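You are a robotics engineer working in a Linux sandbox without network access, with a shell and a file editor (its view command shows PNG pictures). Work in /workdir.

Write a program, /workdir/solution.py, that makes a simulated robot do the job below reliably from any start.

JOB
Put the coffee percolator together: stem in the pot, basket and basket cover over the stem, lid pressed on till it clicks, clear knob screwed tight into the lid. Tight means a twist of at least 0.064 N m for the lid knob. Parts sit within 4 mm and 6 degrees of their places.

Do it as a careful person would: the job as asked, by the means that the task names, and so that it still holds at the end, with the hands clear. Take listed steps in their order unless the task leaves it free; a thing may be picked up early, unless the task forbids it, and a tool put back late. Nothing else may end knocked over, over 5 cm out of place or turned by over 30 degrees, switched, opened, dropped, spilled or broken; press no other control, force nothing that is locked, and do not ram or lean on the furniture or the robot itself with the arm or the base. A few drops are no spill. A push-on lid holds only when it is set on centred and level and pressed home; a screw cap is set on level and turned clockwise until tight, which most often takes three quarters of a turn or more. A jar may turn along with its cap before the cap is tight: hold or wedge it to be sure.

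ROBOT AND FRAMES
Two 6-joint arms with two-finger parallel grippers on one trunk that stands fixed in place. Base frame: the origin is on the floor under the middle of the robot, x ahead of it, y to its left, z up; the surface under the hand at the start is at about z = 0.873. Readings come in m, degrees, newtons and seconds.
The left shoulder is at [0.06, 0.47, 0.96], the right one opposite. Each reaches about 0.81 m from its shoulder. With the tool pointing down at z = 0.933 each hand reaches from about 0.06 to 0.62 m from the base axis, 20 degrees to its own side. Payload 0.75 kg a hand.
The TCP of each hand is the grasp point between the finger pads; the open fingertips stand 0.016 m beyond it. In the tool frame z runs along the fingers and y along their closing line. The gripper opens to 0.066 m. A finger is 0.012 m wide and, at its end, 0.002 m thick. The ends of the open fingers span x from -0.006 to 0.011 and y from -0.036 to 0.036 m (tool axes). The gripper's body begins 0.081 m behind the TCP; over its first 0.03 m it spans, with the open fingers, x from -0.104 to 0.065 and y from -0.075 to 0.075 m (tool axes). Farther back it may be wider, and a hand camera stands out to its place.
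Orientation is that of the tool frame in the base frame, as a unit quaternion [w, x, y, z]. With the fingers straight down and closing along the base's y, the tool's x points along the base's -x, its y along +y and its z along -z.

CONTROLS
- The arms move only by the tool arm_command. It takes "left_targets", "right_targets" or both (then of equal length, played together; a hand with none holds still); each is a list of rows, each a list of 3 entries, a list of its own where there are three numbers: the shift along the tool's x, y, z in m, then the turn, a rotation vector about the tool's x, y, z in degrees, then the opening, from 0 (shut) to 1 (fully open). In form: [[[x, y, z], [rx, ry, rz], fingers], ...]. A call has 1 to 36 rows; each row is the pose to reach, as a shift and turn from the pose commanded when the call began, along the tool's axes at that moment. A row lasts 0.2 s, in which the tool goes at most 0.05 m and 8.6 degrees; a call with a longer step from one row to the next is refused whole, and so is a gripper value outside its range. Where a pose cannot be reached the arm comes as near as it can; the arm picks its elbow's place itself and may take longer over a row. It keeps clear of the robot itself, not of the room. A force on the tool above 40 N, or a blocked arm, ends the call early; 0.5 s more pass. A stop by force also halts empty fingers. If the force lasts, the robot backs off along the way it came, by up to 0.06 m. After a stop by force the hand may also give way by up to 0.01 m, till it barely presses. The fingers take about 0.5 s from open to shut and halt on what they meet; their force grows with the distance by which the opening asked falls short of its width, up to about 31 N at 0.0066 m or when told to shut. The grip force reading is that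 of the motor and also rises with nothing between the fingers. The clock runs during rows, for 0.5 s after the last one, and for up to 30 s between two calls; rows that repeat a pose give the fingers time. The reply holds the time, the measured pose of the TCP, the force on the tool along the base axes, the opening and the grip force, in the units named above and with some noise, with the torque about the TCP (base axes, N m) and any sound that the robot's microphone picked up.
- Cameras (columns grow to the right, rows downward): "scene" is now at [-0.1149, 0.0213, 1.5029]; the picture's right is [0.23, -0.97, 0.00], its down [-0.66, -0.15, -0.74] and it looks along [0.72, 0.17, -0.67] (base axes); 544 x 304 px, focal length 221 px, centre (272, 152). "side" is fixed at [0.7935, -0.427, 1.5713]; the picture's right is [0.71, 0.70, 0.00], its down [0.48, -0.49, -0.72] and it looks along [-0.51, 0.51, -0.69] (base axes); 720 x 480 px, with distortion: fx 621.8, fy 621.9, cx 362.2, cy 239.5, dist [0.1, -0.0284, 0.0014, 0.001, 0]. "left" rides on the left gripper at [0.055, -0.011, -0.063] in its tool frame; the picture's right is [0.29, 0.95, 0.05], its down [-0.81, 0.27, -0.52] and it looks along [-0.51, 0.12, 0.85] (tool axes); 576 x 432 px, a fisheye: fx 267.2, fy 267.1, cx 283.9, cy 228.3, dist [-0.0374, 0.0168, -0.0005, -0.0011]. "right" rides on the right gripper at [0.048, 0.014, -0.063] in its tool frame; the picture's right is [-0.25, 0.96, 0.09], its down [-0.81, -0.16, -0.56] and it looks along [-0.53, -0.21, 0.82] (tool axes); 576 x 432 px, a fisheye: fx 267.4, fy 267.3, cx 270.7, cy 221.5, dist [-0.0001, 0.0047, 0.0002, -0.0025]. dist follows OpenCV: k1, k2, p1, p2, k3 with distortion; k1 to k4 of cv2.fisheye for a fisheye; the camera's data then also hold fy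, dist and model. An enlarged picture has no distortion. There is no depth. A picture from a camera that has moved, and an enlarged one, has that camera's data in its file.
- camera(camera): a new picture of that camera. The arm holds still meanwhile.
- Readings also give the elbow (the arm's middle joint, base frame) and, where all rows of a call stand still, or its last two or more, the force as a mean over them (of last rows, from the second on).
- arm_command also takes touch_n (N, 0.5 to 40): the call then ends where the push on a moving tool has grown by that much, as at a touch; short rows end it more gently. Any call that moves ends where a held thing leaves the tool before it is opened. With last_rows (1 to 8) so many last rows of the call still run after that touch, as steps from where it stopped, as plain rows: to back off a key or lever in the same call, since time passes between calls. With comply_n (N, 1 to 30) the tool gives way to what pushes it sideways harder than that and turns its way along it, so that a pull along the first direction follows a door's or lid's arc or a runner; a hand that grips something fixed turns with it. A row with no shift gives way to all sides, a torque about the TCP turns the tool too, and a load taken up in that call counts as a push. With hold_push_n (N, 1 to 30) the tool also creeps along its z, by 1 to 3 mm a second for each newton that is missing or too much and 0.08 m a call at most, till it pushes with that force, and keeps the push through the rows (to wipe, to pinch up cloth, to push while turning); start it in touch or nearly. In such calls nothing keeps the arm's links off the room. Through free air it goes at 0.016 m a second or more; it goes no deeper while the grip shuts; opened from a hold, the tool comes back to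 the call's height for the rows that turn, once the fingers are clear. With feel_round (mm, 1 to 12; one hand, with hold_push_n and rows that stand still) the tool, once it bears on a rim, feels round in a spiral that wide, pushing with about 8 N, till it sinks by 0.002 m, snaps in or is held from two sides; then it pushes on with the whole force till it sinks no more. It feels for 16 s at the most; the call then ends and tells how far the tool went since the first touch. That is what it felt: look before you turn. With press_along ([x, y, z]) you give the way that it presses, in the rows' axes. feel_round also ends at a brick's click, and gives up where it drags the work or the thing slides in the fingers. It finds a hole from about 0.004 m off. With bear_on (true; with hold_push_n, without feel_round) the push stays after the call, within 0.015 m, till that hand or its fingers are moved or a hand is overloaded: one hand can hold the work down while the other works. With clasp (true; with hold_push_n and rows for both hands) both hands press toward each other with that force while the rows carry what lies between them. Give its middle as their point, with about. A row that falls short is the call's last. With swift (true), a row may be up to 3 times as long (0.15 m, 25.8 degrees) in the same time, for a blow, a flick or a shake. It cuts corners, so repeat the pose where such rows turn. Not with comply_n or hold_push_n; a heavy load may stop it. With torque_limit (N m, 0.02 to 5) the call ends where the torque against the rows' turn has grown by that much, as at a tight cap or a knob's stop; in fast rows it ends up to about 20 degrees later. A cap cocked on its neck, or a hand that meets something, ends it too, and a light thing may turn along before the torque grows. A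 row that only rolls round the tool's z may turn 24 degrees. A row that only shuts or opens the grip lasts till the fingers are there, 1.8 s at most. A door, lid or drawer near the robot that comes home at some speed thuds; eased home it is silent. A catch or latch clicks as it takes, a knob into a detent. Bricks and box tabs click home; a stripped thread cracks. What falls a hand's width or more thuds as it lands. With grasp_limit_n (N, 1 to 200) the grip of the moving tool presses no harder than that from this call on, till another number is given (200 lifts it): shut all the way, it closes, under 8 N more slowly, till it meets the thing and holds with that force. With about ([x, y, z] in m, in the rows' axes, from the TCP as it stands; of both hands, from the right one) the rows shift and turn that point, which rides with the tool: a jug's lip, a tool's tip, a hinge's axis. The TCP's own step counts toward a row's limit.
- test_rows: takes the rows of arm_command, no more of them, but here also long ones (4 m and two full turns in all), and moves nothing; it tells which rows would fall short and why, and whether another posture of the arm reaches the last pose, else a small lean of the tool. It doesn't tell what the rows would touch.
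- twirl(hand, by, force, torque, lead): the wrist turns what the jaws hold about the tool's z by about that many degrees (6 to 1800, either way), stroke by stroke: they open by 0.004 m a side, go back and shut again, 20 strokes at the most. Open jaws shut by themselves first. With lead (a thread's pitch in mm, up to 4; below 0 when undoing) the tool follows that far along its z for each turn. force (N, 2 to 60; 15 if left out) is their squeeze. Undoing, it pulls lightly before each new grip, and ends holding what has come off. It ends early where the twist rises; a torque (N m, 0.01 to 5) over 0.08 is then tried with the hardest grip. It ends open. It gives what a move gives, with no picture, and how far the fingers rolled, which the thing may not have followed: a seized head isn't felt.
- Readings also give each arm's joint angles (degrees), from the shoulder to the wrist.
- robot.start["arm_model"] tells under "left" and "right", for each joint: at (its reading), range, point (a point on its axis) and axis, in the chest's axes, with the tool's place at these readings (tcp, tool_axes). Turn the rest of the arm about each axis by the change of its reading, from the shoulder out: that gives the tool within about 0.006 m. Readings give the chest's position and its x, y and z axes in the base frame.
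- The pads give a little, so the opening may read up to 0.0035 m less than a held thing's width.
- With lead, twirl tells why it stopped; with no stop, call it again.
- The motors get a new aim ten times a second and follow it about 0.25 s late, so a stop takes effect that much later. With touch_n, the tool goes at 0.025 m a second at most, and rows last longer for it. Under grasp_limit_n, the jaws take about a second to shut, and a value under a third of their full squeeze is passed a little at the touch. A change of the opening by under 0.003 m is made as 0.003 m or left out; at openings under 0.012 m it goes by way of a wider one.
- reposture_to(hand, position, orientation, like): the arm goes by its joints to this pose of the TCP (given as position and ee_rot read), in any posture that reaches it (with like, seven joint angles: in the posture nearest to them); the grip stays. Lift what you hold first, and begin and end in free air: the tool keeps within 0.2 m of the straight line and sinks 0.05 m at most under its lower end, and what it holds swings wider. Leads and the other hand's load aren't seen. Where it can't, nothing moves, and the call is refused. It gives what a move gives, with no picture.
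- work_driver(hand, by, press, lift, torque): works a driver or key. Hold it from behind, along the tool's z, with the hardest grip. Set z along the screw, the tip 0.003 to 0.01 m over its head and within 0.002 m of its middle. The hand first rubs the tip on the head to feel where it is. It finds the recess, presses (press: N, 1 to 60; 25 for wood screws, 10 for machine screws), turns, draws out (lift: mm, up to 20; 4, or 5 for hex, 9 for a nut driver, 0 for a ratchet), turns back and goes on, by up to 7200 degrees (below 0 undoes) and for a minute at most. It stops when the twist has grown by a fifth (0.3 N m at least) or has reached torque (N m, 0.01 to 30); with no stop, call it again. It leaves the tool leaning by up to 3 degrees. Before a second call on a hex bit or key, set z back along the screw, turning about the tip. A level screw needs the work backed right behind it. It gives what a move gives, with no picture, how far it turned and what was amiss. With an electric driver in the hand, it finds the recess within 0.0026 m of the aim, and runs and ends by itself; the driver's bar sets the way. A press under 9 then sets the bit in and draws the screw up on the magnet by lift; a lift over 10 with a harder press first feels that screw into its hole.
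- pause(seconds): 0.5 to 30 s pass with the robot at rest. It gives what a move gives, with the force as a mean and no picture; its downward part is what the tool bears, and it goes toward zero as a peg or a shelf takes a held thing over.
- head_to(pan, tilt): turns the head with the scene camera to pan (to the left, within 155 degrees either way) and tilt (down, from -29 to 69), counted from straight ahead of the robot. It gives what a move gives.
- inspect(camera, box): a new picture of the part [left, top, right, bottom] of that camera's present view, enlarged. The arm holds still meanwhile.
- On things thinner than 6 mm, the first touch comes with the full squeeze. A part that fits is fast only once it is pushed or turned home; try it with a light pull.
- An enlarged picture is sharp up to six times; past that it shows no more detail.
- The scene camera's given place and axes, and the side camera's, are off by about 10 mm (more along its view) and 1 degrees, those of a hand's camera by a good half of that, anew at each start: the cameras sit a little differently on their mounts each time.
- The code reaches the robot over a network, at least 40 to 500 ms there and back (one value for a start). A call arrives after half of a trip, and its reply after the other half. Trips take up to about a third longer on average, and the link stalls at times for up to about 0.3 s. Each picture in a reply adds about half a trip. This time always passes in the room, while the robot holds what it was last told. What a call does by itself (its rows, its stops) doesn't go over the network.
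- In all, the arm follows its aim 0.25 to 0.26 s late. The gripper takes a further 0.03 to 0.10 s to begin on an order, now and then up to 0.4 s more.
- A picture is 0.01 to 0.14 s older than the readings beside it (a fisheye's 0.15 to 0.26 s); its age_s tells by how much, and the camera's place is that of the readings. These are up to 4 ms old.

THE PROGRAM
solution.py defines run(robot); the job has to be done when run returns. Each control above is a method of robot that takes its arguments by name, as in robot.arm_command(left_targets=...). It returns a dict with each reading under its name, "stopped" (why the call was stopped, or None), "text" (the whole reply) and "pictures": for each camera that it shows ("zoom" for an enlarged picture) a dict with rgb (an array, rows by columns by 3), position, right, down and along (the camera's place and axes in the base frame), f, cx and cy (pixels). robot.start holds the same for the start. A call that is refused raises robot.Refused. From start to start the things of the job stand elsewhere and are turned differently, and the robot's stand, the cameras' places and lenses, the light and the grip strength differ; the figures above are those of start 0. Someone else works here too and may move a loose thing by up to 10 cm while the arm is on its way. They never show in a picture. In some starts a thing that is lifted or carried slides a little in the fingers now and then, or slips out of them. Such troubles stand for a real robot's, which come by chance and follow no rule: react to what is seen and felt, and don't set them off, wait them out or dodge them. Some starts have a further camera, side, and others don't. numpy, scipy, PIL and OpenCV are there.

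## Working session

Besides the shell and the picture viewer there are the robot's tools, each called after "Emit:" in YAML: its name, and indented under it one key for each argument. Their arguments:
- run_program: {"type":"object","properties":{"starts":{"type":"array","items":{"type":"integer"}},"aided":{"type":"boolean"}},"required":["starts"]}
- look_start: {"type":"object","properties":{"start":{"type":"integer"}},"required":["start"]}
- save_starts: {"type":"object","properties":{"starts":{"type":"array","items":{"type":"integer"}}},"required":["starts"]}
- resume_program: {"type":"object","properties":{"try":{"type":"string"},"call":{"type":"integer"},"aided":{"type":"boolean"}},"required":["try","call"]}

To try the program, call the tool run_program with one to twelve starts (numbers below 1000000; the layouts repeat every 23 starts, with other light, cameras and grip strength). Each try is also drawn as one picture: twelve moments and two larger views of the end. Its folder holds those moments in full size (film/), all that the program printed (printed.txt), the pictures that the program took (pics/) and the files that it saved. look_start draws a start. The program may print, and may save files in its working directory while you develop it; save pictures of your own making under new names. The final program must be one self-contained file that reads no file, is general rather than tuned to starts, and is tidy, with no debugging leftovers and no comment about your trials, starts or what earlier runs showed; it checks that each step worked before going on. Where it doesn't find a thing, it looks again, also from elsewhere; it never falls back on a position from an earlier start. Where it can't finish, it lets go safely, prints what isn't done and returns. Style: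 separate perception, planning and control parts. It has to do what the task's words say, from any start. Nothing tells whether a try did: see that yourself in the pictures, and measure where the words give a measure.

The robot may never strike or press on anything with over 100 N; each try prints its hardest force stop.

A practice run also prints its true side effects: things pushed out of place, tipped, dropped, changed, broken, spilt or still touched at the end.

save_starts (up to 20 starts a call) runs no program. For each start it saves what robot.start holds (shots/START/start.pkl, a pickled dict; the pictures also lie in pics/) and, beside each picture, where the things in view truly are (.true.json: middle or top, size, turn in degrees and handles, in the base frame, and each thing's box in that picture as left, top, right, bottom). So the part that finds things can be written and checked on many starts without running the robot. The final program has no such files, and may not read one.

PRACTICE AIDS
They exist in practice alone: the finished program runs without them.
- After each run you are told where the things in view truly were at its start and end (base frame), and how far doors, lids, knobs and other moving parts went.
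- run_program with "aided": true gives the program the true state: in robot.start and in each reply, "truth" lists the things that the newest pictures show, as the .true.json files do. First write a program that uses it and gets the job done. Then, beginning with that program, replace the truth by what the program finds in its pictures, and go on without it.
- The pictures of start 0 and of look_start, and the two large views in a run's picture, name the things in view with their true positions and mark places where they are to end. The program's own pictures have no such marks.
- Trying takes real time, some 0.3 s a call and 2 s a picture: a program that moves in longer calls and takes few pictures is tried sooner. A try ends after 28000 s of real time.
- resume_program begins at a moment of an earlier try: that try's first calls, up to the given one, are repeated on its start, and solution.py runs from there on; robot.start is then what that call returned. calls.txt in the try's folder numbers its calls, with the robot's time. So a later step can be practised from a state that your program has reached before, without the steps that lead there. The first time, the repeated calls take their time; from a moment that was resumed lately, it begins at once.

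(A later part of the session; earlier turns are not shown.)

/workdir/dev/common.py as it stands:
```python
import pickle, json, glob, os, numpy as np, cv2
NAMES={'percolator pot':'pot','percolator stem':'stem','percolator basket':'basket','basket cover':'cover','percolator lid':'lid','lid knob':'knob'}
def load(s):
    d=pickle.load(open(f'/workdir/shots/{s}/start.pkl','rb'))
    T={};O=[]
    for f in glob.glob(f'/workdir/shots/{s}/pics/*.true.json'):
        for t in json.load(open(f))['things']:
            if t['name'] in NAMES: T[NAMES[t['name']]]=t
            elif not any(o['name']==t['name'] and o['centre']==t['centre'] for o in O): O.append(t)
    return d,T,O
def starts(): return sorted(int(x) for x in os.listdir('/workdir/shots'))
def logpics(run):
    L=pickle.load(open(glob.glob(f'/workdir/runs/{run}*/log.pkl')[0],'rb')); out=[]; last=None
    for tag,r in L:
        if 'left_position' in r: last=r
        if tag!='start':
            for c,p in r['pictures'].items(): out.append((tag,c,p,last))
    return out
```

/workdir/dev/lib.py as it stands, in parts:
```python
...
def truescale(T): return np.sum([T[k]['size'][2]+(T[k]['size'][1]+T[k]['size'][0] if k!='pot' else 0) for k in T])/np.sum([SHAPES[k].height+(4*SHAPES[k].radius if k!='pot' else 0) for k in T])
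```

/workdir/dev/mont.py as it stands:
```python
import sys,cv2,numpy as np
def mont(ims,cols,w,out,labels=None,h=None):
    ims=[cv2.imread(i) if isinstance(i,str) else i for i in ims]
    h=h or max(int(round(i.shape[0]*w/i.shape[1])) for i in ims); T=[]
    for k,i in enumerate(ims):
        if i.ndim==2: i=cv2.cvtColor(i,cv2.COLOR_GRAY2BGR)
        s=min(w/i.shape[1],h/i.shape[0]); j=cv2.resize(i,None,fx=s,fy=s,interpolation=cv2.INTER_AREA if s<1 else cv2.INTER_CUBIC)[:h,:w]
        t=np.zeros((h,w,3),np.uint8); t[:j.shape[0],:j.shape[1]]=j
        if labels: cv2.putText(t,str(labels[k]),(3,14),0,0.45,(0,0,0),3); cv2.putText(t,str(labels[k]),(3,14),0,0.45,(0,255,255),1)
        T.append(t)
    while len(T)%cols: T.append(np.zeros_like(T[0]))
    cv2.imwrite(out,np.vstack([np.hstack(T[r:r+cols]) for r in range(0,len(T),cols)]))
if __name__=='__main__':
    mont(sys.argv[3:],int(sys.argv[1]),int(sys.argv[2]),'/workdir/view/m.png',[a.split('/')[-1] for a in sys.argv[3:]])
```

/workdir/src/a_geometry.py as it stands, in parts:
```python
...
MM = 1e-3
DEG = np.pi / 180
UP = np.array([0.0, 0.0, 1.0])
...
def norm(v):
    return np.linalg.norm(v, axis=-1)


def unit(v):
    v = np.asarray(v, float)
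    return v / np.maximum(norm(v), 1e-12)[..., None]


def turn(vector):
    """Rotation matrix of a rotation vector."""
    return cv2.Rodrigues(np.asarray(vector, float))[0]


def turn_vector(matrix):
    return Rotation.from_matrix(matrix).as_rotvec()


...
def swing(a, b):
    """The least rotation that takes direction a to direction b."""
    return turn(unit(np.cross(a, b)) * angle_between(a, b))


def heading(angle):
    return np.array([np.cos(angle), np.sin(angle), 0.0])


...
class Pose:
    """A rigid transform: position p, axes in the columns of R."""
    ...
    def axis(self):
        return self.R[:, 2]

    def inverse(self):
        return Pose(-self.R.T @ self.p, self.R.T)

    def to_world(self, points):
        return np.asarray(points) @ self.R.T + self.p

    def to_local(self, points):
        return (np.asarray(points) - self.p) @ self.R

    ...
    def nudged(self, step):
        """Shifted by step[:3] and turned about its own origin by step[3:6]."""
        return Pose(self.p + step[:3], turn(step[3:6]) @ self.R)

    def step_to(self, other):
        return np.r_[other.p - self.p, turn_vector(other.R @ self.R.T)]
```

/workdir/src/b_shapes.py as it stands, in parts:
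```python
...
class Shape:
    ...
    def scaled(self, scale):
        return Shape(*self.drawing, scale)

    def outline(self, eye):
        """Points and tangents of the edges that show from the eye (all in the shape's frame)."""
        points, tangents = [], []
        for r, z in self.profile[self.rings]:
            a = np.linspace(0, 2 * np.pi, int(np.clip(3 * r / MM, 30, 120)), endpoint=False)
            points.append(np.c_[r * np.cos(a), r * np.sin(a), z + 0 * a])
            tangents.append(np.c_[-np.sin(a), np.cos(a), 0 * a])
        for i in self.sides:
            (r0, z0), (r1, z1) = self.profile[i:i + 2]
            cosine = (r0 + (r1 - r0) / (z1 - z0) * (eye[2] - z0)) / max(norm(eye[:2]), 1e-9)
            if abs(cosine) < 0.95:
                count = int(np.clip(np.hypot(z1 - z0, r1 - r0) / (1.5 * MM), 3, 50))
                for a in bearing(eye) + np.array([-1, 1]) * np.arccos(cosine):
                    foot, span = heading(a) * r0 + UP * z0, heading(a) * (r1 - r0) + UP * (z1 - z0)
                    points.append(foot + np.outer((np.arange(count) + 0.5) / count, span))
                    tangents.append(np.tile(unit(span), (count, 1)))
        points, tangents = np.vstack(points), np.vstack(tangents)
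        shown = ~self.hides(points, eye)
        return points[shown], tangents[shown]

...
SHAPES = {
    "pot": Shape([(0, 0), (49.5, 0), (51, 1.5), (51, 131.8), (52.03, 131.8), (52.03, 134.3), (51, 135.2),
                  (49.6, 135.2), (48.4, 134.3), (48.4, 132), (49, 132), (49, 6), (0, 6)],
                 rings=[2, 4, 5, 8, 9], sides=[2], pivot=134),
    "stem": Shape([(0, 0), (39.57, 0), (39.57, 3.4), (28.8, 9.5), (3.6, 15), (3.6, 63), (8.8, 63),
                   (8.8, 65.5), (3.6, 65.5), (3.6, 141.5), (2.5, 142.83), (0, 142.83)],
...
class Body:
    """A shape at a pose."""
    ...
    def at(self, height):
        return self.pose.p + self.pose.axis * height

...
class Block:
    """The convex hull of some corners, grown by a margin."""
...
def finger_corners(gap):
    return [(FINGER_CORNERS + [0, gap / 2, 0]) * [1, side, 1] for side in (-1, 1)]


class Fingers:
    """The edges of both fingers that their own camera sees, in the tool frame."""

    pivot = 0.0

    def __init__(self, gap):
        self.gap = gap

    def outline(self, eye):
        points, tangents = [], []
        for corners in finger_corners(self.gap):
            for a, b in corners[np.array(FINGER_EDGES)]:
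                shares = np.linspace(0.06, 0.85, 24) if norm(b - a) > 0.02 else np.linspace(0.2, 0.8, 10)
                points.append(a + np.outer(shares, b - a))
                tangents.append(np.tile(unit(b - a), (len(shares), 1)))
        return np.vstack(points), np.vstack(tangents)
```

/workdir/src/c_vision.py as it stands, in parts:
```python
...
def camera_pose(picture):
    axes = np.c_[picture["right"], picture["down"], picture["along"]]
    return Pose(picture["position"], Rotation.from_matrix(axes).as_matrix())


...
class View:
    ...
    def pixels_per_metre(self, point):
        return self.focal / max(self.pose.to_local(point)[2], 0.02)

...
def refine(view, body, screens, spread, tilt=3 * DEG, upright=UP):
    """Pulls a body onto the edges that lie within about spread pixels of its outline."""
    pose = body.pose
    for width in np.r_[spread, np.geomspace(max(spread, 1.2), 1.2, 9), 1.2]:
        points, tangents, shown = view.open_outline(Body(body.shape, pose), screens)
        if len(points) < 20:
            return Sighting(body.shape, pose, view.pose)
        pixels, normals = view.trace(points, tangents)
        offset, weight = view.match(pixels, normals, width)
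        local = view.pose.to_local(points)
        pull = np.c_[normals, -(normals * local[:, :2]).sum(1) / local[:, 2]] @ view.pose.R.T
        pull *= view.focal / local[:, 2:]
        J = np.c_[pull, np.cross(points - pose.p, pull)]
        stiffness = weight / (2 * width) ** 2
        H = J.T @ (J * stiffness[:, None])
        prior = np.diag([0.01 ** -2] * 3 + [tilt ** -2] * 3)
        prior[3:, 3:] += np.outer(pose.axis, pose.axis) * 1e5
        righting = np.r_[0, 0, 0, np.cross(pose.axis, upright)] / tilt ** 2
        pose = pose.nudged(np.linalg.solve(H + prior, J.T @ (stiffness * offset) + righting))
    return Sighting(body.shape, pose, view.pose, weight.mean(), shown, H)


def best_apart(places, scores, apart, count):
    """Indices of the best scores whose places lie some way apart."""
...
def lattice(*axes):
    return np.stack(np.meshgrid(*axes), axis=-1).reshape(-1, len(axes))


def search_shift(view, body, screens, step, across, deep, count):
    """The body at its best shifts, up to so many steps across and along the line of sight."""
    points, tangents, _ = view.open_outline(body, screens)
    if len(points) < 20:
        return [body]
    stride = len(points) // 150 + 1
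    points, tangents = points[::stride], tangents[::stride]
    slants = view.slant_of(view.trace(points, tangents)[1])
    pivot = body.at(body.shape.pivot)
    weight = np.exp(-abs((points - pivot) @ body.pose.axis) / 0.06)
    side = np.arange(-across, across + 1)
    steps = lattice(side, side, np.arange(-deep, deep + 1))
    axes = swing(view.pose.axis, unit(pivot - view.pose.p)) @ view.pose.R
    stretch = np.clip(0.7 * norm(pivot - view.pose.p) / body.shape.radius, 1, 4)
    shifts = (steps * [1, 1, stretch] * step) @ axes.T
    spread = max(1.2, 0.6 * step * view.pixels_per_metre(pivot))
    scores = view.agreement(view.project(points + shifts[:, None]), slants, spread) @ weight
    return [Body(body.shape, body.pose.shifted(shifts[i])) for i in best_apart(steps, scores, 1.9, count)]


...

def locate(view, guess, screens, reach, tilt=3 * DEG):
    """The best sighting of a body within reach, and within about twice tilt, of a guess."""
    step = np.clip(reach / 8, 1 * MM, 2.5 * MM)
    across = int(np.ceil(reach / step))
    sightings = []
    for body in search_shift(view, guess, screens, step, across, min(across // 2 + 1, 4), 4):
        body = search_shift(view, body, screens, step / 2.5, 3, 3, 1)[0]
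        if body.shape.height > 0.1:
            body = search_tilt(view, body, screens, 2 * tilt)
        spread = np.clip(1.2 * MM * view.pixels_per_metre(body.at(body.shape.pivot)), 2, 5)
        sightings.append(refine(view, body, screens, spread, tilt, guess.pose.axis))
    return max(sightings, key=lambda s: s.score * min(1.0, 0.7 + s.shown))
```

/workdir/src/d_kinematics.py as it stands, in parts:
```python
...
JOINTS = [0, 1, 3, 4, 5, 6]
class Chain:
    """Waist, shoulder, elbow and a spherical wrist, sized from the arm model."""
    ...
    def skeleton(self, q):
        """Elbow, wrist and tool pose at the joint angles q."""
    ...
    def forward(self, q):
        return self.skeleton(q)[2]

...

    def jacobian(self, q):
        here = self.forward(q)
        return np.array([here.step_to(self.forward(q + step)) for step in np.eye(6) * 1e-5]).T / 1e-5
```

```bash
cd /workdir && git init -q 2>/dev/null; mv src/d_kinematics.py src/g_kinematics.py && python3 - <<'E'
s=open('/workdir/src/g_kinematics.py').read()
s=s[:s.index("    def jacobian")]+'''    def hinges(self, q):
        """A point on each joint's axis, and that axis."""
        elbow, wrist, tool = self.skeleton(q)
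        across, fore = heading(self.mirror * q[0] + np.pi / 2), unit(wrist - elbow)
        axes = [self.mirror * UP, across, across, self.mirror * fore,
                turn(self.mirror * q[3] * fore) @ across, self.mirror * tool.axis]
        return np.array([self.shoulder] * 2 + [elbow] + [wrist] * 3), np.array(axes)

    def jacobian(self, q, point):
        """Shift of a point that rides on the tool, and the tool's turn, for each joint's turn."""
        origins, axes = self.hinges(q)
        return np.c_[np.cross(axes, point - origins), axes].T

    def gravity(self, q):
        """Rough torque of the arm's own weight on each joint."""
        origins, axes = self.hinges(q)
        links = [(2, 7.8, origins[1:3].mean(0)), (3, 7.4, origins[2:4].mean(0)),
                 (6, 7.4, self.forward(q).to_world([-0.01, 0, -0.12]))]
        return sum((np.arange(6) < borne_by) * (np.cross(middle - origins, -weight * UP) * axes).sum(1)
                   for borne_by, weight, middle in links)
'''
open('/workdir/src/g_kinematics.py','w').write(s)
s=open('/workdir/src/b_shapes.py').read()
s=s.replace("    pivot = 0.0\n","    pivot, radius, height = 0.0, 0.05, 0.0\n")
open('/workdir/src/b_shapes.py','w').write(s)
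E
cat > src/d_calibration.py <<'E'
# ---------------------------------------------------------------------------
# Perception: calibrating arms and cameras on the parts that stand on the counter
# ---------------------------------------------------------------------------

class Calibration:
    """Joint offsets, camera mount errors, the parts' scale and the counter's height."""

    OFFSETS = {"left": slice(0, 6), "right": slice(6, 12)}
    MOUNTS = {"left": slice(12, 18), "right": slice(18, 24), "scene": slice(24, 30)}
    SCALE, COUNTER, SIZE = 30, 31, 32
    SPREAD = np.r_[np.tile([0.8, 0.5, 0.5, 2.0, 1.5, 2.5], 2) * DEG,
                   np.tile([5 * MM, 5 * MM, 9 * MM, 0.4 * DEG, 0.4 * DEG, 0.4 * DEG], 2),
                   8 * MM, 8 * MM, 18 * MM, 0.8 * DEG, 0.8 * DEG, 0.8 * DEG, 0.04, 15 * MM]
    FLOOR = np.diag(np.r_[[0.3 * MM] * 3, [0.3 * DEG] * 2] ** 2)

    def __init__(self, chains, counter):
        self.chains = chains
        self.prior = np.r_[np.zeros(self.SCALE), 1.0, counter]
        self.state = self.prior.copy()
        self.covariance = np.diag(self.SPREAD ** 2)
        self.sightings, self.mount_fits, self.marks = [], [], {}

    @property
    def scale(self):
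        return self.state[self.SCALE]

    @property
    def counter(self):
        return self.state[self.COUNTER]

    def offsets(self, side):
        return self.state[self.OFFSETS[side]]

    def mount(self, camera):
        return Pose().nudged(self.state[self.MOUNTS[camera]])

    def tool(self, side, q):
        return self.chains[side].forward(q + self.offsets(side))

    def eye(self, camera, q, bracket):
        """True pose of a camera whose read pose is bracket (in the tool frame for a hand's)."""
        carrier = self.tool(camera, q) if camera in self.chains else Pose()
        return carrier @ bracket @ self.mount(camera)

    def sensitivity(self, camera, q, eye, point):
        """How the place and tilt of a thing seen at that point change with the state."""
        J = np.zeros((6, len(self.state)))
        if camera in self.chains:
            J[:, self.OFFSETS[camera]] = self.chains[camera].jacobian(q + self.offsets(camera), point)
        J[:, self.MOUNTS[camera]] = np.block([[eye.R, np.cross(eye.R.T, point - eye.p).T],
                                              [np.zeros((3, 3)), eye.R]])
        J[:3, self.SCALE] = (point - eye.p) / self.scale
        return J[:5]

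    def doubt(self, camera, q, eye, point):
        """Standard deviation of where that camera would see the point."""
        J = self.sensitivity(camera, q, eye, point)[:3, :self.SIZE]
        return np.sqrt(np.linalg.eigvalsh(J @ self.covariance @ J.T)[-1])

    def add_fingers(self, shot, fingers):
        """Takes in a fit of the fingers, made in the tool frame."""
        error = Pose().step_to(shot.bracket.inverse() @ fingers.pose.inverse() @ fingers.eye)
        R = fingers.eye.R
        J = np.block([[R, np.cross(R.T, fingers.pose.p - fingers.eye.p).T], [np.zeros((3, 3)), R]])
        floor = np.diag(np.r_[[0.3 * MM] * 3, [0.3 * DEG] * 3] ** 2)
        weight = np.linalg.inv(np.linalg.inv(fingers.weight + np.eye(6)) + floor)
        self.mount_fits.append((shot.camera, error, J.T @ weight @ J))
        self.solve()

    def add_standing(self, name, shot, sighting):
        """Takes in a sighting of a part that stands upright on the counter."""
        if name not in self.marks:
            self.marks[name] = len(self.state)
            self.state = np.r_[self.state, sighting.pose.p[:2]]
        seen = sighting.eye.inverse() @ sighting.pose
        seen.p /= sighting.shape.scale
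        spread = np.linalg.inv(sighting.weight[:5, :5] + np.eye(5)) + self.FLOOR
        self.sightings.append((shot.camera, shot.q, shot.bracket, seen, np.linalg.inv(spread),
                               self.marks[name]))
        self.solve()

    def forget_place(self, name):
        self.marks.pop(name, None)

    def solve(self):
        for softness in (3000.0, 100.0, 15.0, 15.0):
            H = np.diag(np.r_[self.SPREAD ** -2, np.ones(len(self.state) - self.SIZE)])
            g = np.zeros(len(self.state))
            g[:self.SIZE] = (self.prior - self.state[:self.SIZE]) / self.SPREAD ** 2
            for camera, error, weight in self.mount_fits:
                part = self.MOUNTS[camera]
                H[part, part] += weight
                g[part] += weight @ (error - self.state[part])
            for camera, q, bracket, seen, weight, mark in self.sightings:
                eye = self.eye(camera, q, bracket)
                pose = eye @ Pose(seen.p * self.scale, seen.R)
                place = [mark, mark + 1, self.COUNTER]
                error = np.r_[pose.p - self.state[place], np.cross(UP, pose.axis)[:2]]
                J = self.sensitivity(camera, q, eye, pose.p)
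                J[[0, 1, 2], place] = -1
                trust = weight / (1 + error @ weight @ error / softness)
                H += J.T @ trust @ J
                g -= J.T @ trust @ error
            covariance = np.linalg.inv(H)
            self.state = self.state + covariance @ g
        self.covariance = covariance[:self.SIZE, :self.SIZE]
E
cat > src/j_arm.py <<'E'
# ---------------------------------------------------------------------------
# Control: one arm
# ---------------------------------------------------------------------------

FULL_GAP = 0.066
SAG = np.array([0, 0.165, 0.147, 1.05, 1.0, 0]) * DEG
FRICTION = np.array([0.27, 0.12, 0.45, 0.15, 0.13, 0.3]) * DEG
FRICTION_PER_LOAD = np.array([0, 0.1, 0, 0, 0, 0]) * DEG


class Trouble(Exception):
    """A step did not go as it should."""


class Arm:
    """Moves one arm in the calibrated frame, allowing for the sag and friction of its joints."""

    def __init__(self, robot, side, calibration):
        self.robot, self.side, self.calibration = robot, side, calibration
        self.chain = calibration.chains[side]
        self.read(robot.start)
        self.opening = self.gap
        self.sense = np.zeros(6)
        self.resync()

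    def read(self, reply):
        self.reply = reply
        q = np.array(reply[self.side + "_joint angles"])[JOINTS] * DEG
        place = self.chain.forward(q).p
        J = self.chain.jacobian(q, place)[:3]
        miss = reply[self.side + "_position"] - place
        self.q = q + J.T @ np.linalg.solve(J @ J.T + 0.04 * np.eye(3), miss)
        self.gap = reply[self.side + "_finger_gap"]

    def resync(self):
        """Guesses the motors' aim afresh, after the robot has changed it by itself."""
        self.aim, self.unsure = self.q + self.lag(self.q, 0), np.ones(6)

    def lag(self, q, sense):
        load = self.chain.gravity(q)
        return sense * (FRICTION + FRICTION_PER_LOAD * abs(load)) - SAG * load

    @property
    def tool(self):
        return self.calibration.tool(self.side, self.q)

    def joints_for(self, tool):
        q = self.chain.inverse(tool)
        if q is None:
            raise Trouble(f"the {self.side} arm cannot reach {np.round(tool.p, 3)}")
        return q - self.calibration.offsets(self.side)

    def send(self, aims, **options):
        """Plays rows through these aims of the motors."""
        base = self.chain.forward(self.aim).inverse()
        poses = [base @ self.chain.forward(aim) for aim in aims]
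        fingers = float(np.clip(self.opening / FULL_GAP, 0, 1))
        rows = [[pose.p.tolist(), (turn_vector(pose.R) / DEG).tolist(), fingers] for pose in poses]
        self.read(self.robot.arm_command(**{self.side + "_targets": rows}, **options))
        self.aim = aims[-1]
        if self.reply["stopped"]:
            self.resync()
            raise Trouble(f"the {self.side} arm was stopped: {self.reply['stopped']}")

    def rows_between(self, a, b, pace):
        step = self.chain.forward(a).step_to(self.chain.forward(b))
        share = max(norm(step[:3]) / pace, norm(step[3:]) / (7 * DEG), abs(b - a).max() / (8 * DEG))
        if share <= 1:
            return [b]
        marks = np.linspace(a, b, int(np.ceil(1.1 * share)) + 1)
        return [row for p, q in zip(marks, marks[1:]) for row in self.rows_between(p, q, 1.2 * pace)]

    def follow(self, path, pace=0.025, free=True):
        """Goes through a path of joint angles, by at most pace a row."""
        start, last, aims = self.q, self.q, [self.aim]
        for q in path:
            moving = abs(q - last) > 0.04 * DEG
            self.sense = np.where(moving, np.sign(q - last), self.sense)
            last = np.where(moving, q, last)
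            aim = np.where(moving, q + self.lag(q, self.sense), aims[-1])
            aims += self.rows_between(aims[-1], aim, pace)
        aims = aims[1:] + aims[-1:]
        for first in range(0, len(aims), 36):
            self.send(aims[first:first + 36])
        if free:
            driven = last != start
            surplus = self.aim - self.q - self.lag(self.q, self.sense)
            self.aim = self.aim - driven * surplus * np.maximum(self.unsure, 0.4)
            self.unsure = np.where(abs(self.q - start) > 0.3 * DEG, 0, self.unsure)

    def line(self, goal, pace=0.02, free=True):
        """Takes the tool straight to a pose."""
        self.follow([self.joints_for(pose) for pose in poses_between(self.tool, goal)], pace, free)

    def settle(self, goal, point=(0, 0, 0), within=1 * MM, height=1.5 * MM, tries=8):
        """Corrects till a point of the tool is where the goal has it; returns what is left."""
        for attempt in range(tries + 1):
            place = self.tool.to_world(point)
            miss = np.r_[goal.to_world(point) - place, self.tool.step_to(goal)[3:]]
            done = norm(miss[:2]) < within and abs(miss[2]) < height and norm(miss[3:]) < 1.5 * DEG
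            if done or attempt == tries:
                return miss[:3]
            weights = 1 / np.r_[within, within, height, [1.5 * DEG] * 3]
            J = self.chain.jacobian(self.q + self.calibration.offsets(self.side), place) * weights[:, None]
            reluctance = np.diag(FRICTION + 5 * FRICTION_PER_LOAD) / DEG ** 3
            self.follow([self.q + np.linalg.solve(J.T @ J + reluctance, J.T @ (miss * weights))], 4 * MM)

    def grip(self, opening, **options):
        self.opening = opening
        self.send([self.aim] * 3, **options)
E
cat >> src/a_geometry.py <<'E'


def poses_between(start, goal, spacing=0.01):
    """Poses along the straight way to the goal, the goal included."""
    step = start.step_to(goal)
    count = int(np.ceil(max(norm(step[:3]) / spacing, norm(step[3:]) / (6 * DEG), 1)))
    return [start.nudged(step * k / count) for k in range(1, count + 1)]
E
cat > src/f_eyes.py <<'E'
# ---------------------------------------------------------------------------
# Perception: taking pictures
# ---------------------------------------------------------------------------

class Shot(View):
    """A view together with the readings at which it was taken."""

    def __init__(self, picture, camera, q, bracket, calibration):
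        super().__init__(picture, calibration.eye(camera, q, bracket))
        self.camera, self.q, self.bracket = camera, q, bracket


class Camera:
    """The scene camera, or that of an arm."""

    def __init__(self, robot, name, calibration, arm=None):
        self.robot, self.name, self.calibration, self.arm = robot, name, calibration, arm
        self.adopt(robot.start["pictures"].get(name) or self.picture())

    def picture(self):
        return self.robot.camera(camera=self.name)["pictures"][self.name]

    def adopt(self, picture):
        self.lens, self.bracket = picture, self.bracket_of(picture)
        self.size = np.array(picture["rgb"].shape[1::-1])

    def bracket_of(self, picture):
        carrier = self.arm.chain.forward(self.q) if self.arm else Pose()
        return carrier.inverse() @ camera_pose(picture)

    @property
    def q(self):
        return self.arm.q if self.arm else None

    @property
    def mount(self):
        return self.bracket @ self.calibration.mount(self.name)

    @property
    def pose(self):
        return self.calibration.eye(self.name, self.q, self.bracket)

    def doubt(self, point):
        return self.calibration.doubt(self.name, self.q, self.pose, point)

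    def pixels(self, local):
        """Where points in the camera's frame lie in its plain picture."""
        lens, local = self.lens, np.atleast_2d(local)
        if lens.get("model") == "fisheye":
            angle = np.arctan2(norm(local[:, :2]), local[:, 2])
            bent = angle * np.polyval([*lens["dist"][3::-1], 1], angle ** 2)
            flat = unit(local[:, :2]) * bent[:, None]
        else:
            flat = local[:, :2] / np.maximum(local[:, 2:], 0.01)
        return flat * [lens["f"], lens.get("fy", lens["f"])] + [lens["cx"], lens["cy"]]

    def enlarge(self, box):
        picture = self.robot.inspect(camera=self.name, box=[int(round(b)) for b in box])["pictures"]["zoom"]
        return Shot(picture, self.name, self.q, self.bracket_of(picture), self.calibration)

    def look(self, points, margin):
        """An enlarged picture of some points, with a margin (in m) round them."""
        local = self.pose.to_local(points)
        pixels, pad = self.pixels(local), margin * self.lens["f"] / norm(local)[:, None]
        limit = np.minimum(self.size / 2, 185 if self.arm else np.inf)
        first, last = self.size / 2 - limit, self.size / 2 + limit
        low = np.clip((pixels - pad).min(axis=0), first, last - 40)
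        high = np.clip((pixels + pad).max(axis=0), low + 40, last)
        return self.enlarge(np.r_[low, high])

    def calibrate_mount(self):
        """Finds how a hand's camera sits on its bracket, from where it sees the fingers."""
        shot = self.enlarge(self.size[[0, 1, 0, 1]] * [0.2, 0.23, 0.78, 0.97])
        shot.pose = shot.bracket @ self.calibration.mount(self.name)
        fingers = locate(shot, Body(Fingers(self.arm.gap), Pose()), [], 16 * MM, 0.5 * DEG, 20 * MM)
        if fingers.score > 0.45:
            self.calibration.add_fingers(shot, fingers)
        return fingers
E
python3 - <<'E'
s=open('/workdir/src/c_vision.py').read()
s=s.replace("def locate(view, guess, screens, reach, tilt=3 * DEG):","def locate(view, guess, screens, reach, tilt=3 * DEG, depth=None):")
s=s.replace("""    across = int(np.ceil(reach / step))
    sightings = []
    for body in search_shift(view, guess, screens, step, across, min(across // 2 + 1, 4), 4):
        body = search_shift(view, body, screens, step / 2.5, 3, 3, 1)[0]
""","""    stretch = np.clip(0.7 * norm(guess.pose.p - view.pose.p) / guess.shape.radius, 1, 4)
    steps = step * np.array([1, 1, stretch])
    counts = np.ceil([reach, reach, reach if depth is None else depth] / steps)
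    sightings = []
    for body in search_shift(view, guess, screens, steps, counts, 4):
        body = search_shift(view, body, screens, steps / 2.5, (3, 3, 3), 1)[0]
""")
s=s.replace("def search_shift(view, body, screens, step, across, deep, count):","def search_shift(view, body, screens, steps, counts, keep):")
s=s.replace("""    side = np.arange(-across, across + 1)
    steps = lattice(side, side, np.arange(-deep, deep + 1))
    axes = swing(view.pose.axis, unit(pivot - view.pose.p)) @ view.pose.R
    stretch = np.clip(0.7 * norm(pivot - view.pose.p) / body.shape.radius, 1, 4)
    shifts = (steps * [1, 1, stretch] * step) @ axes.T
    spread = max(1.2, 0.6 * step * view.pixels_per_metre(pivot))
""","""    grid = lattice(*[np.arange(-count, count + 1) for count in counts])
    axes = swing(view.pose.axis, unit(pivot - view.pose.p)) @ view.pose.R
    shifts = (grid * steps) @ axes.T
    spread = max(1.2, 0.6 * steps[0] * view.pixels_per_metre(pivot))
""").replace("best_apart(steps, scores, 1.9, count)","best_apart(grid, scores, 1.9, keep)")
s=s.replace("        prior[3:, 3:] += np.outer(pose.axis, pose.axis) * 1e5\n","        prior[3:, 3:] += np.outer(pose.axis, pose.axis) * 1e4\n")
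open('/workdir/src/c_vision.py','w').write(s)
s=open('/workdir/src/b_shapes.py').read()
s=s.replace("""    def outline(self, eye):
        points, tangents = self.shape.outline""","""    def extent(self):
        \"\"\"Some points that span the body.\"\"\"
        round_about = np.array([heading(a) for a in np.arange(12) * np.pi / 6])
        return self.pose.to_world(np.vstack([round_about * r + UP * z for r, z in self.shape.profile]))

    def outline(self, eye):
        points, tangents = self.shape.outline""")
open('/workdir/src/b_shapes.py','w').write(s)
E
cat > dev/t_survey.py <<'E'
import pickle
NAMES={'percolator pot':'pot','percolator stem':'stem','percolator basket':'basket','basket cover':'cover','percolator lid':'lid','lid knob':'knob'}
np.set_printoptions(precision=2,suppress=True,linewidth=200)
def toolR(yaw,pitch): return turn([0,0,yaw])@turn([0,pitch,0])@np.diag([-1.,1,-1])
PTS=np.vstack([np.vstack(finger_corners(0.066)),lattice(np.linspace(-.11,.07,8),np.linspace(-.075,.075,7),[-.08,-.15]),[[0.06,0,-0.05],[0,0,-.2],[0,0,-.25]]])
def run(robot):
    chains={s:Chain(robot.start,s) for s in('left','right')}; cal=Calibration(chains,0.872); arms={s:Arm(robot,s,cal) for s in chains}; cams={s:Camera(robot,s,cal,arms[s]) for s in chains}
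    T={NAMES[t['name']]:t for t in robot.start['truth'] if t['name'] in NAMES}; P={k:np.array(t['centre'][:2]) for k,t in T.items()}; LOG=[]
    arms['right'].follow([arms['right'].joints_for(Pose([0.28,-0.45,1.15],toolR(0,0)))])
    arm,cam=arms['left'],cams['left']; body=lambda k:Body(SHAPES[k].scaled(cal.scale),Pose([*P[k],cal.counter]))
    for g in(0.03,0.066):
        arm.grip(g); f=cam.calibrate_mount(); print(arm.gap,f.score,cal.state[12:15]/MM,cal.state[15:18]/DEG)
    rng=np.random.default_rng(0)
    def clear(tool):
        W=tool.to_world(PTS); d=W[:,2].min()-cal.counter-0.05
        for k in P:
            b=body(k); d=min(d,np.hypot((norm(W[:,:2]-P[k])-b.shape.radius-(0.05 if k=='pot' else 0)).clip(0),(W[:,2]-cal.counter-b.shape.height).clip(0)).min())
        return d>0.03 and W[:,1].max()<0.45 and W[:,0].max()<0.7 and W[:,0].min()>0.15
    try:
      for n,k in enumerate(['lid','stem','cover','basket','stem','pot','knob']*2+['pot','knob','cover','basket','pot']*5):
        if k not in P or norm(P[k]-arm.chain.shoulder[:2])>0.67: continue
        b=body(k); c=b.at(b.shape.height*0.6)
        for i in range(6000):
            R=toolR(rng.uniform(-3.14,3.14),rng.uniform(-55,55)*DEG); m=cam.mount; d=rng.uniform(0.12,0.2)+b.shape.height/2+(0.06 if n<7 else 0)
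            tool=Pose(c-R@m.to_world(unit([rng.normal()*.1,rng.uniform(-.6,-.3),1])*d),R); q=arm.chain.inverse(tool)
            if q is not None and q[4]>0.3 and all(clear(cal.tool('left',x)) for x in np.linspace(q-cal.offsets('left'),arm.q,12)[:-1]): break
        else: print('no view',k); continue
        arm.follow([arm.joints_for(tool)]); reach=np.clip(3*cam.doubt(c),0.018,0.035); sh=cam.look(b.extent(),reach*0.7)
        scr=[Block(arm.tool.to_world(x),0.002) for x in finger_corners(arm.gap)]+[body(o) for o in P if o!=k and o in('pot','basket')]
        s=locate(sh,b,scr,reach); ok=s.score>0.5 and s.shown>0.5
        if ok: P[k]=s.pose.p[:2]
        if ok and k in('lid','stem','basket'): cal.add_standing(k,sh,s)
        print(k,round(s.score,2),round(s.shown,2),s.pose.p/MM,s.pose.axis[:2]/DEG,round(cal.scale,3),round(cal.counter,4))
        LOG.append((k,dict(rgb=sh.rgb,f=sh.focal,cx=sh.centre[0]+.5,cy=sh.centre[1]+.5),sh.q,sh.bracket.p,sh.bracket.R,s.pose.p,ok))
    finally: pickle.dump((robot.start,T,LOG,cal.state,P),open('survey.pkl','wb'))
    print('\n'*2000)
E
cat > dev/mk.sh <<'E'
#!/bin/bash
cd /workdir; : > solution.py
for f in src/*.py "$@"; do [ -s solution.py ] && printf '\n\n' >> solution.py; cat $f >> solution.py; done
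python3 -m py_compile solution.py && wc -l solution.py
E
chmod +x dev/mk.sh; dev/mk.sh dev/t_survey.py
```

```text
863 solution.py
```

Emit:
run_program:
  starts: [4,14]
  aided: true

```text
start 4: the program ran to its end; ended at 206 s after 82 calls; force stops 0; side effects: none; picture: runs/010_start4/film.png
truly, at the start (base frame, m): percolator pot middle [0.513, 0.063, 0.941], turned -94.0 degrees; percolator stem middle [0.324, 0.269, 0.945], turned 164.0 degrees; percolator basket middle [0.456, 0.29, 0.896], turned -93.0 degrees; basket cover middle [0.37, 0.173, 0.884], turned -68.0 degrees; percolator lid middle [0.382, -0.037, 0.89], turned 97.0 degrees; lid knob middle [0.307, 0.115, 0.888], turned -174.0 degrees; dial middle [0.609, 0.268, 0.922], turned to 0.0 degrees (shut 0.0, open 355.0); tea bag middle [0.582, -0.113, 0.877]; kitchen timer middle [0.609, 0.268, 0.891], turned -82.0 degrees; tea bag middle [0.582, -0.178, 0.877]; utensil drawer middle [0.434, 0.053, 0.744], slid to 0.0 (shut 0.0, open 0.36); enamel mug middle [0.571, -0.268, 0.912], turned 158.0 degrees
truly, at the end (base frame, m): percolator pot middle [0.513, 0.063, 0.941], turned -94.0 degrees; percolator stem middle [0.324, 0.269, 0.945], turned 164.0 degrees; percolator basket middle [0.456, 0.29, 0.896], turned -93.0 degrees; basket cover middle [0.37, 0.173, 0.884], turned -68.0 degrees; percolator lid middle [0.382, -0.037, 0.89], turned 97.0 degrees; lid knob middle [0.307, 0.115, 0.888], turned -174.0 degrees; dial middle [0.609, 0.268, 0.922], turned to 0.0 degrees (shut 0.0, open 355.0); kitchen timer middle [0.609, 0.268, 0.891], turned -82.0 degrees; salt shaker middle [0.694, 0.234, 0.915], turned -35.0 degrees; pepper shaker middle [0.684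, 0.318, 0.915], turned -87.0 degrees; cereal bowl middle [0.743, 0.123, 0.91], turned -119.0 degrees; dish brush middle [0.641, 0.373, 0.893], turned 3.0 degrees; tea bag middle [0.582, -0.113, 0.877]; utensil drawer middle [0.434, 0.053, 0.744], slid to 0.0 (shut 0.0, open 0.36); fragrant rice box middle [0.883, 0.251, 0.958], turned -103.0 degrees; side plate middle [0.765, -0.102, 0.884], turned -140.0 degrees
truly, parts that move: dial turns from 0 (shut) to 355 (open) degrees: 0 at the start, 0 to 0 on the way, 0 at the end; utensil drawer slides from 0 (shut) to 360 (open) mm: 0 at the start, 0 to 0 on the way, 0 at the end; spray bottle trigger turns from 0 (shut) to 20 (open) degrees: -0 at the start, -0 to -0 on the way, -0 at the end
7 875.44] [ 0.74 -0.03] 0.99 0.8756
no view knob
no view cover
basket 0.85 1.0 [452.87 294.49 875.6 ] [0.05 0.13] 0.99 0.8755
pot 0.56 1.0 [512.25  81.91 872.93] [ 2.08 -2.34] 0.99 0.8755
pot 0.6 1.0 [511.2   81.7  870.57] [ 2.92 -0.93] 0.99 0.8755
knob 0.66 1.0 [304.36 117.87 874.53] [0.44 0.24] 0.99 0.8755
cover 0.88 0.96 [369.73 178.42 871.26] [0.26 0.19] 0.99 0.8755
basket 0.86 1.0 [452.96 293.97 875.75] [0.15 0.34] 0.99 0.8757
pot 0.64 0.84 [513.57  81.31 874.93] [-0.28 -1.42] 0.99 0.8757

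start 14: the program ran to its end; ended at 316 s after 96 calls; force stops 0; side effects: none; picture: runs/010_start14/film.png
truly, at the start (base frame, m): percolator pot middle [0.539, 0.056, 0.943], turned -81.0 degrees; percolator stem middle [0.288, 0.31, 0.947], turned -164.0 degrees; percolator basket middle [0.409, 0.313, 0.897], turned -50.0 degrees; basket cover middle [0.312, 0.177, 0.884], turned -46.0 degrees; percolator lid middle [0.398, -0.025, 0.891], turned -136.0 degrees; lid knob middle [0.401, 0.227, 0.889], turned -34.0 degrees; dial middle [0.551, 0.299, 0.922], turned to 0.0 degrees (shut 0.0, open 355.0); kitchen timer middle [0.551, 0.299, 0.892], turned -47.0 degrees; pepper shaker middle [0.621, 0.343, 0.919], turned -94.0 degrees; utensil drawer middle [0.44, 0.078, 0.745], slid to 0.0 (shut 0.0, open 0.36)
truly, at the end (base frame, m): percolator pot middle [0.539, 0.056, 0.943], turned -81.0 degrees; percolator stem middle [0.288, 0.31, 0.947], turned -164.0 degrees; percolator basket middle [0.409, 0.313, 0.897], turned -50.0 degrees; basket cover middle [0.312, 0.177, 0.884], turned -46.0 degrees; percolator lid middle [0.398, -0.025, 0.891], turned -136.0 degrees; lid knob middle [0.401, 0.227, 0.889], turned -34.0 degrees; dial middle [0.551, 0.299, 0.922], turned to 0.0 degrees (shut 0.0, open 355.0); kitchen timer middle [0.551, 0.299, 0.892], turned -47.0 degrees; salt shaker middle [0.674, 0.291, 0.916], turned -61.0 degrees; pepper shaker middle [0.621, 0.343, 0.919], turned -94.0 degrees; tea bag middle [0.606, -0.07, 0.878]; cereal bowl middle [0.799, 0.149, 0.908], turned -111.0 degrees; tea bag middle [0.613, -0.134, 0.878]; utensil drawer middle [0.44, 0.078, 0.745], slid to 0.0 (shut 0.0, open 0.36); dish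 brush middle [0.62, 0.424, 0.895], turned 7.0 degrees; side plate middle [0.745, -0.078, 0.885], turned -130.0 degrees
truly, parts that move: dial turns from 0 (shut) to 355 (open) degrees: 0 at the start, 0 to 0 on the way, 0 at the end; utensil drawer slides from 0 (shut) to 360 (open) mm: 0 at the start, 0 to 0 on the way, 0 at the end
25 176.91 870.23] [ 0.13 -0.19] 1.005 0.8742
basket 0.85 1.0 [404.05 314.44 874.03] [ 0.27 -0.05] 1.005 0.8742
pot 0.63 0.83 [530.96  70.19 870.44] [ 2.99 -0.26] 1.005 0.8742
pot 0.68 0.89 [531.36  70.97 871.61] [ 1.34 -1.11] 1.005 0.8742
knob 0.61 1.0 [397.73 227.43 872.95] [-0.35 -0.32] 1.005 0.8742
cover 0.89 0.92 [307.72 177.82 869.33] [ 0.26 -0.08] 1.005 0.8742
basket 0.92 1.0 [403.99 314.48 874.  ] [ 0.19 -0.02] 1.005 0.8741
pot 0.61 0.97 [532.16  70.81 872.27] [ 1.68 -1.84] 1.005 0.8741
```

```bash
cd /workdir; grep -v '^$' runs/010_start4/printed.txt | head -50
```

```text
0.0301 0.8747910815636054 [ 0.8  -0.55  2.88] [ 0.27  0.25 -0.1 ]
0.0661 0.9712810309999772 [ 0.62 -0.65  3.48] [ 0.35  0.36 -0.16]
lid 0.9 1.0 [378.98 -44.99 874.69] [0.39 1.82] 0.999 0.8715
stem 0.63 1.0 [320.04 266.59 870.6 ] [0.24 0.68] 0.995 0.8719
cover 0.9 1.0 [367.4  174.26 865.58] [-0.14  0.26] 0.995 0.8719
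basket 0.85 1.0 [454.21 292.24 871.65] [-0.11  0.23] 0.995 0.8715
stem 0.56 1.0 [322.52 268.6  871.45] [0.04 0.18] 0.991 0.8749
pot 0.58 0.88 [514.34  74.82 873.5 ] [-0.58 -0.15] 0.991 0.8749
knob 0.69 1.0 [306.16 119.7  873.  ] [-0.43 -0.21] 0.991 0.8749
lid 0.92 0.98 [381.51 -32.26 874.61] [0.06 0.01] 0.989 0.8761
stem 0.61 1.0 [320.74 273.07 874.17] [ 0.12 -0.58] 0.989 0.876
cover 0.87 1.0 [368.08 176.95 870.81] [0.26 0.15] 0.989 0.876
basket 0.79 1.0 [452.46 295.06 875.53] [ 0.04 -0.04] 0.991 0.8749
stem 0.67 1.0 [320.48 272.   874.55] [ 0.19 -0.31] 0.99 0.8754
pot 0.59 1.0 [512.16  82.49 872.9 ] [ 1.66 -0.81] 0.99 0.8754
knob 0.7 1.0 [304.61 118.9  873.91] [ 0.5  -0.24] 0.99 0.8754
pot 0.62 0.94 [511.43  82.32 875.12] [ 1.48 -0.53] 0.99 0.8754
knob 0.66 1.0 [305.57 117.36 873.69] [0.18 0.5 ] 0.99 0.8754
cover 0.86 1.0 [369.62 178.88 872.31] [0.27 0.08] 0.99 0.8754
no view basket
pot 0.6 1.0 [511.02  81.21 874.67] [1.62 0.08] 0.99 0.8754
pot 0.59 1.0 [511.63  80.39 873.77] [1.52 0.55] 0.99 0.8754
knob 0.68 1.0 [305.74 118.93 873.84] [-0.27 -0.39] 0.99 0.8754
cover 0.89 1.0 [368.45 174.98 870.61] [ 0.38 -0.08] 0.99 0.8754
basket 0.83 0.97 [452.63 294.44 875.57] [0.3  0.16] 0.99 0.8753
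pot 0.62 0.8 [513.1   82.48 874.48] [-0.57 -3.14] 0.99 0.8753
pot 0.61 0.94 [513.72  78.13 874.1 ] [ 0.71 -0.28] 0.99 0.8753
knob 0.7 1.0 [306.39 119.23 873.43] [-0.26 -0.33] 0.99 0.8753
cover 0.86 1.0 [370.46 178.73 871.28] [0.24 0.12] 0.99 0.8753
basket 0.83 1.0 [452.3  294.18 875.38] [0.17 0.13] 0.99 0.8756
pot 0.6 0.92 [510.35  79.3  870.54] [ 1.36 -1.18] 0.99 0.8756
pot 0.68 0.91 [514.29  77.67 875.44] [ 0.74 -0.03] 0.99 0.8756
no view knob
no view cover
basket 0.85 1.0 [452.87 294.49 875.6 ] [0.05 0.13] 0.99 0.8755
pot 0.56 1.0 [512.25  81.91 872.93] [ 2.08 -2.34] 0.99 0.8755
pot 0.6 1.0 [511.2   81.7  870.57] [ 2.92 -0.93] 0.99 0.8755
knob 0.66 1.0 [304.36 117.87 874.53] [0.44 0.24] 0.99 0.8755
cover 0.88 0.96 [369.73 178.42 871.26] [0.26 0.19] 0.99 0.8755
basket 0.86 1.0 [452.96 293.97 875.75] [0.15 0.34] 0.99 0.8757
pot 0.64 0.84 [513.57  81.31 874.93] [-0.28 -1.42] 0.99 0.8757
```

```bash
cd /workdir/dev && cat > surv.py <<'E'
from lib import *
def survey(s,run='010'):
    st,T,LOG,state,P=pickle.load(open(f'/workdir/runs/{run}_start{s}/survey.pkl','rb')); chains={h:Chain(st,h) for h in('left','right')}; cal=Calibration(chains,0.872); cal.state=state
    return cal,T,[(k,Shot(p,'left',q,Pose(bp,bR),cal),pos,ok) for k,p,q,bp,bR,pos,ok in LOG]
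if __name__=='__main__':
    ims=[]
    for s in(4,14):
        cal,T,L=survey(s); print(truescale(T),cal.scale,cal.state[:6]/DEG)
        ims+=[np.ascontiguousarray(l[1].rgb[...,::-1]) for l in L if l[0]=='pot'][1:7]
    mont(ims,4,400,'/workdir/view/m.png')
E
python3 surv.py
```

```text
0.9981922502554431 0.9896666465025777 [-0.011  0.153 -0.321 -1.374  1.652  0.452]
1.0095452679748838 1.0050903261325164 [-0.002  0.05   0.139 -0.379  1.118 -2.222]
```

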